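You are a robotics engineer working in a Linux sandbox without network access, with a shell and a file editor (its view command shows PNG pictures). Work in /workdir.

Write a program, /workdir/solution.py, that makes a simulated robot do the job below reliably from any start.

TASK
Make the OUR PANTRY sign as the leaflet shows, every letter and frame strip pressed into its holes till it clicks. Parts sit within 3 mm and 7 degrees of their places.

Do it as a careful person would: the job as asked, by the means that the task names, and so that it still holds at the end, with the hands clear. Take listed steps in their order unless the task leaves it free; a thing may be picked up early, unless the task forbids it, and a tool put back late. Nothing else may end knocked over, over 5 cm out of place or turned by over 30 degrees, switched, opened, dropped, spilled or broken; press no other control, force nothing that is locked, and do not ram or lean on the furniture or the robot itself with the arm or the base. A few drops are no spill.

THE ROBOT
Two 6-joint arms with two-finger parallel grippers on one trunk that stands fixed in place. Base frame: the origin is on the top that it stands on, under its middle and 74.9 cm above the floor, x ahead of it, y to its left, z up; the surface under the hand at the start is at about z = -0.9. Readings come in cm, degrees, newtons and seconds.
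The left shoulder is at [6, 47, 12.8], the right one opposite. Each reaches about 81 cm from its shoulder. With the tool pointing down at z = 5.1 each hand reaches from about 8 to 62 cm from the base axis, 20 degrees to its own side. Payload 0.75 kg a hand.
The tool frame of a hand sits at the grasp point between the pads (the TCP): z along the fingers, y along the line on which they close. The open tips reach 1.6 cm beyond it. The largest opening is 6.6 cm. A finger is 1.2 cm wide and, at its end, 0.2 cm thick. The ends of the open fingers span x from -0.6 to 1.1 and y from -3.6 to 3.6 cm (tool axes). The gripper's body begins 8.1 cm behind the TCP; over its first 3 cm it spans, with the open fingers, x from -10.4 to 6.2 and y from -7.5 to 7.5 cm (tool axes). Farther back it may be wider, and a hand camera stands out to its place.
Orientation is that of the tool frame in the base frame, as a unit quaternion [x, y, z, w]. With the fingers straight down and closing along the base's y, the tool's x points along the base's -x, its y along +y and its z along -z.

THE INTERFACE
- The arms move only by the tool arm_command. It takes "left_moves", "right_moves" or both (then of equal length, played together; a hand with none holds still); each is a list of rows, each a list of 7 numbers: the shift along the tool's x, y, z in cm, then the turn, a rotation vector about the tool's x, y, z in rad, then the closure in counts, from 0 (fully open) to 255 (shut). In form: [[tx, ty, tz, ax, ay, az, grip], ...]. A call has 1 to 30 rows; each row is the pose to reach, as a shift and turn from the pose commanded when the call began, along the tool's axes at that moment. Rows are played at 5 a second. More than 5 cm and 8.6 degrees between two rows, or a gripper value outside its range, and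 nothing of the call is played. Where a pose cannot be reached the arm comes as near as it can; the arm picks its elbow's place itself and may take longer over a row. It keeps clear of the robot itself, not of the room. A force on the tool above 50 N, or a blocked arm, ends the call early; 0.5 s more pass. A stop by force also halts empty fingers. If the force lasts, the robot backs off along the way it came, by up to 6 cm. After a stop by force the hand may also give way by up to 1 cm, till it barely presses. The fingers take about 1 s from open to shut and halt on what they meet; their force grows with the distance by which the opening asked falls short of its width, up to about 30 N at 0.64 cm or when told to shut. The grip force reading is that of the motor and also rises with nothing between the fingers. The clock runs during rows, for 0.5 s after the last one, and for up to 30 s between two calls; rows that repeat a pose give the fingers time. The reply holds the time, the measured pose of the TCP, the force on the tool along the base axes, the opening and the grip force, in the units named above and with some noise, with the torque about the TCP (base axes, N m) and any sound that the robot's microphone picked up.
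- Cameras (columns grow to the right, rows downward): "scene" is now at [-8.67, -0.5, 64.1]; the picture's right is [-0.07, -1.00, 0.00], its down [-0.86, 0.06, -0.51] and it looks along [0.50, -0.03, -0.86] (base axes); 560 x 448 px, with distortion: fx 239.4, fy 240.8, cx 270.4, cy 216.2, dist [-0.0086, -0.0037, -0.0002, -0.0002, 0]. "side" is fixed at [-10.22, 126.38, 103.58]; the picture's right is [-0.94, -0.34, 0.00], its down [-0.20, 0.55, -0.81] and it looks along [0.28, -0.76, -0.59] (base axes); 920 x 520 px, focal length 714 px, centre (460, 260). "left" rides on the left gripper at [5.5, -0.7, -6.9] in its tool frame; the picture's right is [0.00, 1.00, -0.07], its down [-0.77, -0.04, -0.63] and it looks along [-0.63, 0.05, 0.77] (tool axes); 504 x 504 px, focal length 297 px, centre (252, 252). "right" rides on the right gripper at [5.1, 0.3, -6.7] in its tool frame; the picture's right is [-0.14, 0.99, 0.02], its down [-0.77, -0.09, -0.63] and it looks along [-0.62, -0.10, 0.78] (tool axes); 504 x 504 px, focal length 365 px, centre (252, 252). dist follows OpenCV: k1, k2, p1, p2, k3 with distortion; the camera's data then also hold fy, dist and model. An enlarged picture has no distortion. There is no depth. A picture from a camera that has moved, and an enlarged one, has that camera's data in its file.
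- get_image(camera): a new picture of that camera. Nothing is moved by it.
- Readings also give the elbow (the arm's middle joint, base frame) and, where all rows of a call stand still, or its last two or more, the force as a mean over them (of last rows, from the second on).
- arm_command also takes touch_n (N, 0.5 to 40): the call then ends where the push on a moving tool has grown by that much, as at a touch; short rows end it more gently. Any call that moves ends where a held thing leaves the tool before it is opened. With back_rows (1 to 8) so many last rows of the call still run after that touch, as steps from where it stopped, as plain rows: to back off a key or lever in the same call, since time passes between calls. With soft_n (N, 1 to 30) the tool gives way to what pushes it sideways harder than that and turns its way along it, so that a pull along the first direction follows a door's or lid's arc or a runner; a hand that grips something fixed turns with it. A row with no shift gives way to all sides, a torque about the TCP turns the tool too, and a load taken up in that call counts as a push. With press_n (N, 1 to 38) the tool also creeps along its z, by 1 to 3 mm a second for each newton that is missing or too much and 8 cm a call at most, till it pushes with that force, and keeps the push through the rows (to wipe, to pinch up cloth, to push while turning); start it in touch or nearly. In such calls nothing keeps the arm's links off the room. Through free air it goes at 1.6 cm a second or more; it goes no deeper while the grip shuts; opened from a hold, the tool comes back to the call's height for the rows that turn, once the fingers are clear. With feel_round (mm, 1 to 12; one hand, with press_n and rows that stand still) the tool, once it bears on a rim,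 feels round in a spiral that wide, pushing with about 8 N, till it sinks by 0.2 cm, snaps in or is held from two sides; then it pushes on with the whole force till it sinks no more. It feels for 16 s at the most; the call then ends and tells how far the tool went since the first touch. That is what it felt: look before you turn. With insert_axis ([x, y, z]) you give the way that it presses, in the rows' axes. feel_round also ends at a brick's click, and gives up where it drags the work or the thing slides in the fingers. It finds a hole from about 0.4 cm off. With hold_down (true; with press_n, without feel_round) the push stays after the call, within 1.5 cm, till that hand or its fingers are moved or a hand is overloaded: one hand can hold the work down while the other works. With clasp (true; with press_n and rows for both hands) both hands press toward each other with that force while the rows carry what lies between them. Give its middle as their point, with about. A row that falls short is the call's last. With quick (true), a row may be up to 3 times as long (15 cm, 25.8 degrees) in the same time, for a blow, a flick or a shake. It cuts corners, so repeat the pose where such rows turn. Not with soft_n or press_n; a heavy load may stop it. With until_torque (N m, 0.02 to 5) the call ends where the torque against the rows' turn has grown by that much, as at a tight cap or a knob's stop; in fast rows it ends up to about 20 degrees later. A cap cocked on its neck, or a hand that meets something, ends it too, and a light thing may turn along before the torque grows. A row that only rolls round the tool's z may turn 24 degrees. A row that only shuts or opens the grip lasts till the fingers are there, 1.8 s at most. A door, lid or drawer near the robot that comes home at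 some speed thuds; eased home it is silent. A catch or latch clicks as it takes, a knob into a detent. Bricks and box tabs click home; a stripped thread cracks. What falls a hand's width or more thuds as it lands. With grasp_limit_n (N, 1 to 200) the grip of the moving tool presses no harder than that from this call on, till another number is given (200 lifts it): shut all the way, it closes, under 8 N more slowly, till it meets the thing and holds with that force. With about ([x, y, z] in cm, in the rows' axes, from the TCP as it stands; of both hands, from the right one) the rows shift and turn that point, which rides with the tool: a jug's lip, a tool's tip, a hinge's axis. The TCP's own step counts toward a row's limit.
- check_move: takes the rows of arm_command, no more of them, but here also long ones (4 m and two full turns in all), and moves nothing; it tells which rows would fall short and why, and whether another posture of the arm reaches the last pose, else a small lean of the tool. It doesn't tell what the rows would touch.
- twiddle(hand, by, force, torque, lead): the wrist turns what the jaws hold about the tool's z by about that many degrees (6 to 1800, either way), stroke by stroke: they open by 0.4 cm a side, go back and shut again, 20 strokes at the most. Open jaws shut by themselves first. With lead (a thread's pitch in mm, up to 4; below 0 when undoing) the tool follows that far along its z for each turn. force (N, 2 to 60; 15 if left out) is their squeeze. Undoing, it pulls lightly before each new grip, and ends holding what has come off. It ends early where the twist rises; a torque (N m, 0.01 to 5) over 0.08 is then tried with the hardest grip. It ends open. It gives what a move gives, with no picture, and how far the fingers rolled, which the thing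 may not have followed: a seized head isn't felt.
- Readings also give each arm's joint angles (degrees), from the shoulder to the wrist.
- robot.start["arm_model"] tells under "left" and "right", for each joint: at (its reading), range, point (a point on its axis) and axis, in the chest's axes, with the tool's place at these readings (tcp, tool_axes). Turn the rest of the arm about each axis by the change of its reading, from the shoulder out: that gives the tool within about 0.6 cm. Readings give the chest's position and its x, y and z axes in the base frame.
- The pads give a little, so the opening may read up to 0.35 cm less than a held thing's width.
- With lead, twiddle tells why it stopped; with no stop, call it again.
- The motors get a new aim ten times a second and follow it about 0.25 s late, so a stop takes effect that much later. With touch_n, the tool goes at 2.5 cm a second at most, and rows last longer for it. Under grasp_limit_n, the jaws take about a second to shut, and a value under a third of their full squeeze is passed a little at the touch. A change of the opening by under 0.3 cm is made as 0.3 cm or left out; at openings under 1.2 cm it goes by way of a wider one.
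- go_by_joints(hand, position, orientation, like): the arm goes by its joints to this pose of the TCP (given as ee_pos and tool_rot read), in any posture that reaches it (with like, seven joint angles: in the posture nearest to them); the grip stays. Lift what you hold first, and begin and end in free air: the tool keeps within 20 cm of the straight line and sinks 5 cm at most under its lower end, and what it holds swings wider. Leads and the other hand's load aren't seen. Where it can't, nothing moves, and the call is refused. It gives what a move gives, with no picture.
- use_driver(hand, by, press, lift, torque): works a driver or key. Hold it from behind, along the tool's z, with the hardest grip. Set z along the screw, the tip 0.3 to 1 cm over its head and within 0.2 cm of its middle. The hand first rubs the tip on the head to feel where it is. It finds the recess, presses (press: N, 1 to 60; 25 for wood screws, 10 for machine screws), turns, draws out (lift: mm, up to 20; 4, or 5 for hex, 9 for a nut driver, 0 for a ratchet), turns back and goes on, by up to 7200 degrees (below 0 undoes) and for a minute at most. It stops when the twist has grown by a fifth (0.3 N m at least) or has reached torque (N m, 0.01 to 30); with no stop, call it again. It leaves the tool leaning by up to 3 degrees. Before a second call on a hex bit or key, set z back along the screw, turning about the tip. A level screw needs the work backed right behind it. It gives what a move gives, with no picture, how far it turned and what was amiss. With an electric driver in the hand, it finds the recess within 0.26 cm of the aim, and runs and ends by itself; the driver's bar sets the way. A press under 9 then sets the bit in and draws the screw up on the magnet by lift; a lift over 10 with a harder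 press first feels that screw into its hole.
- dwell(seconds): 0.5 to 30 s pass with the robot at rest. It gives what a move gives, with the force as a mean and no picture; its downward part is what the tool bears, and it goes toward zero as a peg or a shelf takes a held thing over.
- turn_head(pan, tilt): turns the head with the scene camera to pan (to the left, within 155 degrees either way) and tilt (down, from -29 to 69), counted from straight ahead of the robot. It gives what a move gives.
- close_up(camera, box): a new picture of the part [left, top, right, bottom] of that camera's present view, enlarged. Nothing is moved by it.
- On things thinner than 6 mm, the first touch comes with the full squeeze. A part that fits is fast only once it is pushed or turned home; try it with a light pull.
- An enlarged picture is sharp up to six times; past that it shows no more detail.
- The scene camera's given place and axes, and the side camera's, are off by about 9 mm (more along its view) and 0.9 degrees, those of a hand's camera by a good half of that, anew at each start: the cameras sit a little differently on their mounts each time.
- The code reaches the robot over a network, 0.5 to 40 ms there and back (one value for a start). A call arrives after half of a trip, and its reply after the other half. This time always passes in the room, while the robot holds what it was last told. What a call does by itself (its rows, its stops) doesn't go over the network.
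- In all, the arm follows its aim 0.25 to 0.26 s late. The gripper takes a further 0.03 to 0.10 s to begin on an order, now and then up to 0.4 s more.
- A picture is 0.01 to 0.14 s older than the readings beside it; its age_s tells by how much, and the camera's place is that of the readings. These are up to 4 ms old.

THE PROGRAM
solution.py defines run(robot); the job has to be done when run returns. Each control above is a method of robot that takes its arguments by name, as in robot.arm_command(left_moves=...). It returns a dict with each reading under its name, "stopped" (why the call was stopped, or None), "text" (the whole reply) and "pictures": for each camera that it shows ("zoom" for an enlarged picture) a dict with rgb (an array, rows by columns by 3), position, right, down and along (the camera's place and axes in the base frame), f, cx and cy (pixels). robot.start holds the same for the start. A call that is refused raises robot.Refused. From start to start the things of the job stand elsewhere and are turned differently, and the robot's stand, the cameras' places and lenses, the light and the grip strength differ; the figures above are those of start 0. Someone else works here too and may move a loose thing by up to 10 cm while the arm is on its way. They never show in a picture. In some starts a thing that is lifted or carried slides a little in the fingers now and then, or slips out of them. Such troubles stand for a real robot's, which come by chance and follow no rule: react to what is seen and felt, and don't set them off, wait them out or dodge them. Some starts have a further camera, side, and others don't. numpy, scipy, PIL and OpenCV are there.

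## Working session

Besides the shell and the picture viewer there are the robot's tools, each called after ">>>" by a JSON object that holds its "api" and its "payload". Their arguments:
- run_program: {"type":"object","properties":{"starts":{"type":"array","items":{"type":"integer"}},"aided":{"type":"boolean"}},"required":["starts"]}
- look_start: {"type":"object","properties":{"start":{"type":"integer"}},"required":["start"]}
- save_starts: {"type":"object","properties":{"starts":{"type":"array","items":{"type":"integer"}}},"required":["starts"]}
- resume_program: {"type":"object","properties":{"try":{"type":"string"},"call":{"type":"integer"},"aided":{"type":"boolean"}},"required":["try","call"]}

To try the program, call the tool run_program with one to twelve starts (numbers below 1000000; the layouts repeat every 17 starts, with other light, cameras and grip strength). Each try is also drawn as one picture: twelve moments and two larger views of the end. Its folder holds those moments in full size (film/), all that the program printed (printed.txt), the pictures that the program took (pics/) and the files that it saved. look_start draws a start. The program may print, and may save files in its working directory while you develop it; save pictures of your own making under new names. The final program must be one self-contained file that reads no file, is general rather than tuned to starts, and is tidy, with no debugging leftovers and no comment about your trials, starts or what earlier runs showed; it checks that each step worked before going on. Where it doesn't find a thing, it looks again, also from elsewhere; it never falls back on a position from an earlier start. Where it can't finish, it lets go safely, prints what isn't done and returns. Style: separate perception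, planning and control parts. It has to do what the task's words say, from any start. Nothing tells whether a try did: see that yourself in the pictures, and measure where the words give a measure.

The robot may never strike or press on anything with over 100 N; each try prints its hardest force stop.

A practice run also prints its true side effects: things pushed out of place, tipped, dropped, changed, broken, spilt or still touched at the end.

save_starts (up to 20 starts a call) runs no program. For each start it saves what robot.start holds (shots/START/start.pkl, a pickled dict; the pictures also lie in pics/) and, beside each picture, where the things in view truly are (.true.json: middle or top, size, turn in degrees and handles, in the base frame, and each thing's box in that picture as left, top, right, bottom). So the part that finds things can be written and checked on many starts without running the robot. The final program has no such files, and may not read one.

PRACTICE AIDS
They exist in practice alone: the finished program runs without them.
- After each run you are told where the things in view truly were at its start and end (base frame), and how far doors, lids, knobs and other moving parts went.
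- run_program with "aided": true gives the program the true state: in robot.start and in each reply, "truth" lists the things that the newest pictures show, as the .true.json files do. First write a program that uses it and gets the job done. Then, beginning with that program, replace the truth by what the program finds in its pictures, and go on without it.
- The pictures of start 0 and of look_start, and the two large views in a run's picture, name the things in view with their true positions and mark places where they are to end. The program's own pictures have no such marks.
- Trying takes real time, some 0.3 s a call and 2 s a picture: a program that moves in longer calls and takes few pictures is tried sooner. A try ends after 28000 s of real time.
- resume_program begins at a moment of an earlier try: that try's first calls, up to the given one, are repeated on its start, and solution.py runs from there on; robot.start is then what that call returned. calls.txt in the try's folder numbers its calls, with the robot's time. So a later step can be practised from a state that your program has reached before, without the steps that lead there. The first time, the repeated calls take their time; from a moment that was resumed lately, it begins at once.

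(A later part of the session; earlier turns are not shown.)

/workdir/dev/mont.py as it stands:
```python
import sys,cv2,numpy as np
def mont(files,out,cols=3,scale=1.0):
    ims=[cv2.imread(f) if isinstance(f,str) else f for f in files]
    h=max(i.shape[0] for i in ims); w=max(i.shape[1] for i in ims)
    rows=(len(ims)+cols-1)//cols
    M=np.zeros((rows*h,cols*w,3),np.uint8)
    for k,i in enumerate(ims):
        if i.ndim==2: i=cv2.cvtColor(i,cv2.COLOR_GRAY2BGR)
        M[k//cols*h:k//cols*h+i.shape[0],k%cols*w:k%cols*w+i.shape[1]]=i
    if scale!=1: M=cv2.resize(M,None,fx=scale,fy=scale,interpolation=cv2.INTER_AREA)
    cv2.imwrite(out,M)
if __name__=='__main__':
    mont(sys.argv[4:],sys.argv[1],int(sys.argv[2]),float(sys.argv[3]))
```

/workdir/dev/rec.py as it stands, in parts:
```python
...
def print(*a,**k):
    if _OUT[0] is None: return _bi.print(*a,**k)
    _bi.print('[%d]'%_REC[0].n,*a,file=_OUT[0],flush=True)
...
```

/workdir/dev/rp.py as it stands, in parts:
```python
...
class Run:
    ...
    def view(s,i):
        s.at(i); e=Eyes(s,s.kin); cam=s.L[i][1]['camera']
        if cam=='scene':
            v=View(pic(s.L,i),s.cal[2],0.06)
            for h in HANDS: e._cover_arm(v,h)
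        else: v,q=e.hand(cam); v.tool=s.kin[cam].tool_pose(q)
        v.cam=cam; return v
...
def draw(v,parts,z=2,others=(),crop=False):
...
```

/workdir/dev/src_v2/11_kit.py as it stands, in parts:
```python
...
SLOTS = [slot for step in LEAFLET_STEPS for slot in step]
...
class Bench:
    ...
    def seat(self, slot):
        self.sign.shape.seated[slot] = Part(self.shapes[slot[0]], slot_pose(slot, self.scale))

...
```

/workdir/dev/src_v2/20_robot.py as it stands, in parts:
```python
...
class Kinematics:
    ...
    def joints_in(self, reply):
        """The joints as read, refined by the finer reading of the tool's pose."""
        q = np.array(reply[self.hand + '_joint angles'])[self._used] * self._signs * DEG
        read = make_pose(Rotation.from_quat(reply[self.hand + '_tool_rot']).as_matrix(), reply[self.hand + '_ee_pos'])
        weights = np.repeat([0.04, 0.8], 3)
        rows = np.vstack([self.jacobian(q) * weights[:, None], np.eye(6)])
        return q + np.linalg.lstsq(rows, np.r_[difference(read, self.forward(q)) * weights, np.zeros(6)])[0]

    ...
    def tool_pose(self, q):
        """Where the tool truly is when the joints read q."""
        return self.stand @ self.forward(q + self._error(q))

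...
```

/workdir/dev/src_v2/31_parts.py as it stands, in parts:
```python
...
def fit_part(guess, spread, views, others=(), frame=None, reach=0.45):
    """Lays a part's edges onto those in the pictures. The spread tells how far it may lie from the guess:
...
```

```bash
cd /workdir && cat > dev/p13.py <<'EOF'
from rp import *
for n,h,cs in (('16_24','right',(345,346,347,395,396,397)),('16_18','right',(413,416,417,434,435)),('16_28','left',(276,277,278,279)),('16_19','left',(315,316,317))):
    R=Run(n)
    for i in cs:
        r=R.L[i][2]
        if h+'_force' in r: print(n,i,R.L[i][0],len(R.L[i][1].get(h+'_moves',[])),r['t'],R.kin[h].tool_pose(R.kin[h].joints_in(r))[:3,3].round(1),r[h+'_finger_gap'],r[h+'_finger_force'],r[h+'_force'])
print(open('/workdir/runs/016_start24/printed.txt').read()[-600:])
ims=[]
for n,i in (('16_29',347),('16_18',361)):
    R=Run(n); v=R.view(i); b=R.bench
    for s in SLOTS[:9]: b.seat(s)
    t=fit_part(b.sign,(1,1,.01,.01,.01,3),[R.view(i+1)],reach=.7); p=fit_part(t,(.3,.3,.05,.1,.1,1),[v]); ims.append(draw(v,[p],2))
mont(ims,'dev/a.jpg',2,.8)
EOF
python3 dev/p13.py; ls runs/016_start24
```

```text
16_24 345 arm_command 2 557.9 [ 38.7 -43.4   3.2] 1.57 22.1 [-1.2, 0.6, 3.2]
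16_24 346 arm_command 7 559.9 [ 38.8 -43.4   6.8] 0.0 17.2 [2.2, -0.1, 1.7]
16_24 347 arm_command 0 561.0 [ 38.8 -43.4   6.8] 0.0 17.8 [2.0, 0.4, 0.6]
16_24 395 arm_command 2 641.3 [ 37.2 -35.    3.1] 1.57 21.8 [1.1, 0.4, 2.1]
16_24 396 arm_command 7 643.4 [ 37.1 -35.    6.6] 0.0 17.3 [1.0, 1.0, 1.1]
16_24 397 arm_command 0 644.6 [ 37.1 -35.    6.6] 0.0 17.4 [1.5, 0.6, 0.8]
16_18 413 arm_command 27 724.3 [ 26.9 -51.   20.4] 1.6 27.3 [-3.3, 0.8, -2.9]
16_18 416 arm_command 21 730.1 [ 27.  -49.3  20.1] 0.0 20.9 [0.3, 1.0, 0.1]
16_18 417 arm_command 2 731.2 [ 27.  -49.3  20.1] 0.61 0.1 [0.7, -0.9, -0.1]
16_18 434 arm_command 2 786.0 [ 36.3 -37.5   2.8] 1.63 26.7 [0.0, -0.2, 2.4]
16_18 435 arm_command 7 788.2 [ 36.3 -37.4   6.6] 0.0 21.3 [-1.1, -0.6, -0.1]
16_28 276 arm_command 7 408.7 [41.  20.4  6.3] 4.1 33.1 [1.1, -0.8, -4.3]
16_28 277 arm_command 22 413.9 [40.   3.5  7.8] 4.1 32.5 [-4.4, 5.7, -1.0]
16_28 278 arm_command 21 418.1 [36.3 -8.7  7.6] 0.0 25.1 [-0.2, 1.2, -0.3]
16_28 279 arm_command 2 419.2 [36.2 -8.8  7.6] 0.61 0.2 [0.2, -2.2, 0.3]
16_19 315 arm_command 2 468.9 [ 33.4 -18.6   3.8] 4.2 29.8 [1.0, 1.5, 8.6]
16_19 316 arm_command 5 470.5 [ 33.4 -18.    3.7] 4.2 29.3 [0.4, -1.2, -0.9]
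16_19 317 arm_command 5 472.6 [ 32.9 -19.    3. ] 0.0 24.2 [-2.9, 6.2, 0.4]

cal.pkl
calls.txt
film
film.png
log.pkl
log.txt
pics
printed.txt
solution.py
```

```bash
cd /workdir && wc -l src/* && cat dev/build.sh
```

```text
   121 src/00_geometry.py
    48 src/10_kitdata.py
   304 src/11_kit.py
   158 src/20_robot.py
   216 src/30_views.py
   320 src/31_parts.py
   318 src/40_planning.py
   252 src/50_control.py
   455 src/60_job.py
  2192 total
#!/bin/bash
cd /workdir
cat src/*.py > dev/sol.py
if [ "$1" = final ]; then cat src/*.py | grep -v '# DEBUG$' > solution.py; else cat src/*.py $1 dev/rec.py > solution.py; fi
python3 -m py_compile solution.py
```

```bash
cd /workdir && cat src/60_job*
```

```text
# ======================================================================================
# The job
# ======================================================================================

HEAD_POSES = ((0, 57), (20, 57), (-20, 57), (0, 45), (0, 68))
PARKING = np.array([26.0, 58.0, 22.0])
ATTEMPTS = 6


@dataclass
class Grip:
    """A part in a hand: the load has its pose in the tool frame, and the origin is where it was taken from."""
    arm: Arm
    hold: Hold
    load: Part
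    origin: np.ndarray
    setbacks: int = 0

    @property
    def part(self):
        return Part(self.load.shape, self.arm.pose @ self.load.pose)

    @property
    def firm(self):
        return -0.45 < self.arm.gap - self.hold.width < 0.2


class Job:
    def __init__(self, robot):
        self.link = Link(robot)
        self.kinematics = {hand: Kinematics(robot.start, hand) for hand in HANDS}
        self.arms = {hand: Arm(self.link, self.kinematics[hand]) for hand in HANDS}
        self.eyes = Eyes(self.link, self.kinematics)
        self.bench = self.planner = self.grip = None
        self.surveyed = False
        self.unclicked = {}  # slots whose part sits in its holes, with the clicks heard before it went in

    def run(self):
        going = self.persist(self.set_up)
        for _ in range(2):
            while going and self.bench.open_slots:
                slot = self.bench.open_slots[0]
                going = self.persist(self.install, slot) or slot in self.unclicked
            going = going and self.persist(self.check_sign)
            if not going or not self.bench.open_slots:
                break
        self.persist(self.clear_hands)
        left = [slot[0] for slot in (self.bench.open_slots if self.bench else SLOTS)]
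        left += [slot[0] + ' (no click)' for slot in self.unclicked]
        print('Not done: ' + ', '.join(left) if left else 'The sign is complete.')

    def persist(self, step, *arguments):
        """Tries a step again after each setback, a few times, and tells whether it worked."""
        for attempt in range(ATTEMPTS):
            try:
                if attempt:
                    self.recover()
                step(*arguments)
                return True
            except Setback as setback:
                print(f'Setback: {setback}')
        return False

    def recover(self):
        """Gets the hands into free air, and takes nothing on the table for known."""
        self.surveyed = False
        if self.grip:
            self.grip = replace(self.grip, setbacks=self.grip.setbacks + 1) if self.grip.firm else None
        for arm in sorted(self.arms.values(), key=self.carries):
            if not self.carries(arm) and arm.opening < arm.gap + 0.3 < FULL_GAP:
                arm.set_opening(arm.gap + 0.7)
            if self.bench and not self.parked(arm):
                self.lift(arm, max(self.bench.holder_top + HOVER + 2.5 - arm.pose[2, 3], 0.5))

    def carries(self, arm):
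        return self.grip is not None and self.grip.arm is arm

    # ----- moving about -----

    @staticmethod
    def parking(arm):
        return arm.kinematics.inverse(make_pose(DOWN, PARKING * (1, arm.kinematics.side, 1)))

    def parked(self, arm):
        return abs(arm.aim - self.parking(arm)).max() < 5 * DEG

    def park(self, *hands):
        for arm in map(self.arms.get, hands):
            if not self.parked(arm):
                self.move(arm, self.parking(arm))

    def move(self, arm, q):
        if not arm.tracked:
            arm.jump(arm.aim)
        load = self.grip.load if self.carries(arm) else None
        arm.travel(self.planner.path(arm.hand, arm.aim, q, load), speed=14 if load else 20)
        if load and not self.grip.firm:
            raise Setback(f'the {load.shape.kind} has slipped')

    @staticmethod
    def lift(arm, height):
        arm.glide(shifted(arm.kinematics.tool_pose(arm.aim), UP * height), speed=5, free=False)

    def clear_hands(self):
        """Lays down what is still held, and takes both hands away from the work."""
        if self.grip:
            self.set_down(self.grip.origin)
        if self.planner:
            self.park(*HANDS)

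    # ----- getting to know the place -----

    def set_up(self):
        """Finds the sign and the leaflet, then uses the sign's holes to measure the errors of arms and cameras."""
        for arm in self.arms.values():
            arm.jump(self.parking(arm))
        sight = self.first_sight()
        arms = [self.sight_from_postures(arm) for arm in self.arms.values()]
        pose, scale, camera, misfit = calibrate(self.bench.sign.pose, self.eyes.overview.stated, [sight], arms)
        print('CAL', pose[:3, 3], yaw_of(pose) / DEG, scale * 33.6, misfit, [len(a[1]) for a in arms])  # DEBUG
        if misfit > 1.2:
            raise Setback('the views of the sign do not agree')
        self.eyes.overview.pose = camera
        self.map_bench(pose, scale)
        dump('cal', (pose, scale, camera, self.kinematics, self.bench.leaflet.pose))  # DEBUG

    def first_sight(self):
        height = SIGN_SIZE[2] - 0.6
        for pan, tilt in HEAD_POSES:
            self.eyes.turn_head(pan, tilt)
            for x, y in ((33, -3), (33, 14), (33, -20), (22, -3)):
                view = self.eyes.scene(np.array([x, y, height]), 52)
                sight = sight_sign(view, height, 1.0, least=20)
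                if sight:
                    scale = (view.eye[2] - height) / sight.camera[2, 3]
                    pose = view.pose @ inv(make_pose(sight.camera[:3, :3], sight.camera[:3, 3] * scale))
                    pose = make_pose(rot_z(yaw_of(pose)), at_height(pose[:3, 3], height))
                    self.eyes.overview.pose = pose @ make_pose(sight.camera[:3, :3], sight.camera[:3, 3] * scale)
                    self.map_bench(pose, scale)
                    return sight
        raise Setback('the sign is not in sight')

    def map_bench(self, sign_pose, scale):
        bench = Bench(sign_pose, scale)
        for x, y in ((52, 0), (52, 15), (52, -15)):
            bench.leaflet = find_leaflet(self.eyes.scene(np.array([x, y, 0]), 75), bench.sign, bench.table)
            print('leaflet', bench.leaflet.score, bench.leaflet.middle, yaw_of(bench.leaflet.pose) / DEG)  # DEBUG
            if bench.leaflet.score > 0.5:
                self.bench, self.planner = bench, Planner(bench, self.kinematics)
                return
        raise Setback('the leaflet is not in sight')

    def sight_from_postures(self, arm):
        kinematics, views, sights = arm.kinematics, [], []
        camera = View(self.link.robot.start['pictures'][arm.hand], kinematics.mount)
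        for hull in finger_hulls(FULL_GAP, 0.2):
            camera.cover(hull)
        arm.opening = FULL_GAP
        for posture in self.planner.calibration_postures(arm.hand, camera, 9):
            self.move(arm, posture)
            view, q = self.eyes.hand(arm.hand)
            views.append(view)
            sights.append((q, sight_sign(view, self.bench.sign.pose[2, 3], self.bench.scale)))
        self.park(arm.hand)
        sights = [(q, sight) for q, sight in sights if sight]
        if len(sights) < 6:
            raise Setback(f'the {arm.hand} camera saw too little of the sign')
        return kinematics, sights, find_finger_ends(views, FULL_GAP, kinematics.stated_mount)

    def find_sign(self):
        """Looks for the sign anew, with the arms out of the way."""
        self.park(*HANDS)
        sign, found = self.bench.sign, []
        for width, turn, enough in ((56, 40, 0.75), (80, 180, 0.55)):
            view = self.eyes.scene(sign.middle, width)
            found.append(find_body(view, sign.shape, sign.pose, width / 4, turn))
            seen = max(found, key=lambda each: each.score)
            print('sign', seen.score, difference(seen.pose, sign.pose))  # DEBUG
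            if seen.score > enough:
                sign.pose = seen.pose
                return view
        raise Setback('the sign is not in sight')

    def survey(self):
        """Finds the sign and the loose parts: from the head, and what is still lacking then from the hands."""
        bench = self.bench
        middle = self.find_sign()
        left, right = (self.eyes.scene(np.array([32, y, bench.table]), 54) for y in (30, -30))
        tiles = [(view, (x, y), 12) for x in (20, 43) for view, y in
                 ((left, 41), (left, 19), (middle, 0), (right, -19), (right, -41))]
        bench.loose = take_stock(bench, tiles)
        bench.loose = take_stock(bench, tiles, bench.loose, any_way=True)
        for x, y in grid((32, 16, 46), (0, 20, -20, 38, -38)):
            if any(part.shape.kind == bench.open_slots[0][0] for part in bench.loose):
                break
            views = self.look_from(np.array([x, y, bench.table]), [UP], 30)
            bench.loose = take_stock(bench, [(view, (x, y), 12) for view in views], bench.loose, any_way=True)
        bench.holder_marks += [replace(part) for part in bench.loose]
        self.surveyed = True
        print('stock', ' '.join(f'{p.shape.kind[0]}{p.middle[:2].round(1)}{p.score:.2f}' for p in bench.loose))  # DEBUG

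    def look_from(self, point, directions, distance):
        """Pictures of a point from these directions, taken with the nearer hand."""
        arm = self.arms[HANDS[int(point[1] < 0)]]
        self.park(other_hand(arm.hand))
        arm.opening, views = FULL_GAP, []
        for direction in directions:
            q = self.planner.viewpoint(arm.hand, point, direction, distance)
            if q is not None:
                self.move(arm, q)
                views.append(self.eyes.hand(arm.hand)[0])
                views[-1].slack = 0.08
        return views

    def check_sign(self):
        """Looks whether every part is in its place, and opens the slots of those that are not."""
        self.find_sign()
        view, seated = self.eyes.scene(self.bench.sign.middle, 44), self.bench.seated
        for slot, part in zip(list(self.bench.sign.shape.seated), seated):
            print('check', slot[0], support(part, [view], seated))  # DEBUG
            if support(part, [view], seated) < 0.4:
                self.reopen(slot)

    def reopen(self, slot):
        self.bench.unseat(slot)
        self.unclicked.pop(slot, None)
        self.surveyed = False

    # ----- one part -----

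    def install(self, slot):
        print('=====', slot, self.link.readings['t'])  # DEBUG
        if slot not in self.unclicked:
            self.bring(slot)
        pegs = self.bench.shapes[slot[0]].pegs
        for share in (0.5, 0.3, 0.7):
            if self.link.clicks == self.unclicked[slot]:
                self.press_from_above(slot, pegs[0] + share * (pegs[1] - pegs[0]))
        if self.link.clicks == self.unclicked[slot]:
            raise Setback(f'the {slot[0]} does not click')
        del self.unclicked[slot]

    def bring(self, slot):
        for _ in range(5):
            route = self.planner.route(self.grip.part, slot, self.grip.hold) if self.grip else self.pick_up(slot)
            if route is None or self.grip.setbacks > 1:
                self.grip.hold.cost += 2
                self.set_down(self.grip.origin)
            elif route.action == 'set down':
                self.set_down(route.target)
            elif route.action == 'hand over':
                self.hand_over(route.target, route.next_hold)
            elif self.insert(slot, route.target):
                return
        raise Setback(f'the {slot[0]} does not get to its place')

    def confirm(self, part, seen):
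        if seen.score < 0.55:
            self.bench.mirages.append(part)
            raise Setback(f'the {part.shape.kind} is not where it was')
        part.pose = seen.pose

    def inspect(self, part, views):
        self.confirm(part, pose_from_sides(part, views, self.bench))
        part.inspected = True

    def hover(self, hold, part):
        """Brings the open hand above its hold on a part, and gives the picture from there."""
        arm = self.arms[hold.hand]
        self.park(other_hand(arm.hand))
        arm.opening = FULL_GAP
        self.move(arm, arm.joints_for(shifted(part.pose @ hold.tool, UP * (HOVER + 0.8))))
        return self.eyes.hand(arm.hand)[0]

    def approach(self, slot):
        """Brings a hand over the part for a slot, and measures the part with that hand's camera."""
        if not self.surveyed:
            self.survey()
        for part in self.bench.loose:
            if part.shape.kind == slot[0] and not part.shape.is_letter and not part.inspected:
                across = np.cross(UP, part.pose[:3, 0])
                self.inspect(part, self.look_from(part.middle, [unit(UP + across * way) for way in (0.5, -0.5)], 22))
        for _ in range(3):
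            part, route = self.planner.choose(slot)
            print('route', route.action, route.hold.hand, round(route.cost, 1), route.hold.width, route.hold.tool[:3, 2])  # DEBUG
            view, planned = self.hover(route.hold, part), part.pose
            if not part.inspected:
                self.inspect(part, [view])
            others = self.bench.others(part)
            seen = fit_part(part, (0.3, 0.3, 0.02, 0.1, 0.1, 2), [view], others)
            print('   hover', round(seen.score, 2), difference(seen.pose, part.pose) * [1, 1, 1, 57, 57, 57])  # DEBUG
            self.confirm(part, seen)
            change = difference(part.pose, planned)
            if norm(change[:3]) < 0.6 and norm(change[3:]) < 8 * DEG:
                return part, route, self.planner.finger_play(route.hold, part, others)
        raise Setback(f'the {slot[0]} does not look the same twice')

    def pick_up(self, slot):
        part, route, play = self.approach(slot)
        hold, arm = route.hold, self.arms[route.hold.hand]
        self.grip = self.take_hold(part, hold, max(play, 0.2), UP)
        self.bench.loose.remove(part)
        self.lift(arm, max(self.bench.holder_top - part.pose[2, 3], 0) + HOVER)
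        if not self.grip.firm:
            raise Setback(f'the {part.shape.kind} did not come along')
        return route

    def take_hold(self, part, hold, play, axis):
        """Brings the fingers round a part along an axis and shuts them. A hold that fails is shunned after."""
        arm, tool = self.arms[hold.hand], part.pose @ hold.tool
        arm.opening = min(hold.width + 2 * play, FULL_GAP)
        ends = on_fingers(FINGER_END, arm.opening)
        arm.home_in(shifted(tool, axis * 1.7), ends, play / 2, axis)
        for back in (0.5, 0.15, 0, 0, 0):
            arm.glide(shifted(tool, axis * back), speed=4, free=False)
            miss = arm.miss(tool, ends).mean(axis=0)
            if miss @ axis > back + 0.4:
                hold.cost += 1.5
                arm.glide(shifted(tool, axis * 3), free=False)
                raise Setback(f'the fingers met something on their way to the {part.shape.kind}')
            if norm(miss) < 0.13:
                break
        arm.set_opening(0)
        grip = Grip(arm, hold, Part(part.shape, between_fingers(inv(arm.pose) @ part.pose, hold)), part.pose)
        print('   grasp', miss, arm.miss(tool, ends).mean(axis=0), play, arm.gap - hold.width, arm.force)  # DEBUG
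        if not grip.firm:
            hold.cost += 1.5
            arm.set_opening(max(hold.width, arm.gap) + 2 * play)
            arm.glide(shifted(tool, axis * 3), free=False)
            raise Setback(f'the fingers did not get the {part.shape.kind}')
        return grip

    def measure_load(self, q, views):
        grip = self.grip
        load = pose_in_hand(grip.load, grip.hold, grip.arm.kinematics.tool_pose(q), views)
        print('   load', round(load.score, 2), to_vector(inv(grip.load.pose) @ load.pose) * [1, 1, 1, 57, 57, 57])  # DEBUG
        if load.score > 0.4:
            grip.load = load

    def carry_over(self, pose, height):
        arm = self.grip.arm
        self.park(other_hand(arm.hand))
        self.move(arm, arm.joints_for(shifted(pose @ inv(self.grip.load.pose), UP * height)))

    def let_go(self, hold, part, others, height):
        """Opens the fingers as far as the part's neighbours allow, and lifts the hand."""
        arm, self.grip = self.arms[hold.hand], None
        arm.set_opening(hold.width + 2 * max(self.planner.finger_play(hold, part, others), 0.25))
        self.lift(arm, height)

    def set_down(self, pose):
        arm = self.grip.arm
        height = max(self.bench.holder_top - pose[2, 3], 0) + HOVER
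        self.carry_over(pose, height)
        view, q = self.eyes.hand(arm.hand)
        self.measure_load(q, [view])
        tool = pose @ inv(self.grip.load.pose)
        arm.home_in(shifted(tool, UP), [FINGER_END], 0.12)
        for above in (0.6, 0.25, 0):
            arm.glide(shifted(tool, UP * above), speed=3, free=False)
            if arm.miss(tool, FINGER_END)[2] > above + 0.3:
                break
        part = self.grip.part
        self.let_go(self.grip.hold, part, self.bench.others(part), height)
        self.bench.loose.append(part)

    def hand_over(self, pose, hold):
        """Holds the part out in the air, and has the other hand take it."""
        giver, taker = self.grip.arm, self.arms[hold.hand]
        self.carry_over(pose, 0)
        tool = self.grip.part.pose @ hold.tool
        taker.opening = FULL_GAP
        self.move(taker, taker.joints_for(self.stand_off(taker, tool)))
        taker.glide(shifted(tool, -4.5 * tool[:3, 2]))
        views = [self.eyes.hand(taker.hand)[0], self.eyes.hand(giver.hand)[0]]
        views[1].slack = 0.1
        part = best_fit([self.grip.part], (0.2, 0.4, 0.4, 4, 4, 4), views, frame=self.grip.part.pose, reach=0.7)
        print('   offered', round(part.score, 2), to_vector(inv(self.grip.part.pose) @ part.pose) * [1, 1, 1, 57, 57, 57])  # DEBUG
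        try:
            grip = self.take_hold(part, hold, 0.8, -(part.pose @ hold.tool)[:3, 2])
            giver.set_opening(self.grip.hold.width + 1.6)
            self.grip = replace(grip, origin=self.grip.origin)
        finally:
            empty = taker if self.carries(giver) else giver
            tool = empty.pose
            empty.glide(shifted(tool, -4 * tool[:3, 2]), free=False)
            empty.glide(self.stand_off(empty, tool), speed=14)

    @staticmethod
    def stand_off(arm, tool):
        """A pose drawn back from a handover, toward the arm's own side."""
        return shifted(tool, -5 * tool[:3, 2] + (0, 12 * arm.kinematics.side, 0))

    def sight_seat(self, place):
        """Measures the sign and the held part. Gives the part's seat (a pose on the sign) where the arm has to
        put it, or None if the sign is not where it was."""
        sign, held = self.bench.sign, self.grip.part
        view, q = self.eyes.hand(self.grip.arm.hand)
        scene = self.eyes.scene((sign.middle + held.middle) / 2, 42)
        true = fit_part(sign, (1, 1, 0.01, 0.01, 0.01, 3), [scene], [held], reach=0.7)
        seen = fit_part(true, (0.3, 0.3, 0.05, 0.1, 0.1, 1), [view], [held])
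        print('   sign', round(true.score, 2), difference(true.pose, sign.pose) * [1, 1, 1, 57, 57, 57], round(seen.score, 2), difference(seen.pose @ place, true.pose @ place) * [1, 1, 1, 57, 57, 57])  # DEBUG
        if min(true.score, seen.score) < 0.6:
            return None
        sign.pose = true.pose
        scene.pose = seen.pose @ inv(true.pose) @ scene.pose
        self.measure_load(q, [view] if held.shape.is_letter else [view, scene])
        return seen.pose @ place

    def insert(self, slot, goal):
        """Puts the held part into its holes, presses it as it is held, and lets go.
        False if the sign has moved meanwhile."""
        arm, shape = self.grip.arm, self.grip.load.shape
        place, clicks = inv(self.bench.sign.pose) @ goal, self.link.clicks
        for _ in range(4):
            self.carry_over(self.bench.sign.pose @ place, HOVER)
            seat = self.sight_seat(place)
            if seat is None:
                self.find_sign()
                return False
            if lower_pegs(arm, seat, self.grip.load):
                break
            self.lift(arm, HOVER - 1)
        else:
            raise Setback(f'the pegs of the {shape.kind} do not find their holes')
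        hold, self.grip, self.unclicked[slot] = self.grip.hold, None, clicks
        self.bench.seat(slot)
        if self.link.clicks == clicks:
            arm.press(transform(arm.pose, FINGER_END), limit=30, slide=0.25)
        self.let_go(hold, Part(shape, self.bench.sign.pose @ place), self.bench.seated[:-1], HOVER)
        return True

    def press_from_above(self, slot, point):
        """Looks whether the part is still in its holes, and presses on a point of it with the finger ends."""
        if not self.surveyed:
            self.find_sign()
        part = self.bench.part_in(slot)
        hold = self.planner.press(part, point, min(HANDS, key=lambda hand: self.parked(self.arms[hand])))
        if hold is None:
            raise Setback(f'no hand can press on the {slot[0]}')
        arm = self.arms[hold.hand]
        seen = fit_part(part, (0.3, 0.3, 0.1, 1, 1, 2), [self.hover(hold, part)], self.bench.others(part))
        print('   seated', hold.hand, round(hold.cost, 1), hold.width, round(seen.score, 2), difference(seen.pose, part.pose) * [1, 1, 1, 57, 57, 57])  # DEBUG
        if seen.score < 0.5 or norm(seen.middle - part.middle) > 0.6:
            self.reopen(slot)
            raise Setback(f'the {slot[0]} is not in its holes')
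        tool, arm.opening = seen.pose @ hold.tool, hold.width
        arm.home_in(shifted(tool, UP * 0.5), [FINGER_END], 0.15)
        arm.glide(shifted(tool, UP * -0.1), speed=2, free=False)
        arm.press(transform(tool, FINGER_END), limit=44, slide=0.8)
        self.lift(arm, HOVER - 1)


def run(robot):
    Job(robot).run()
```

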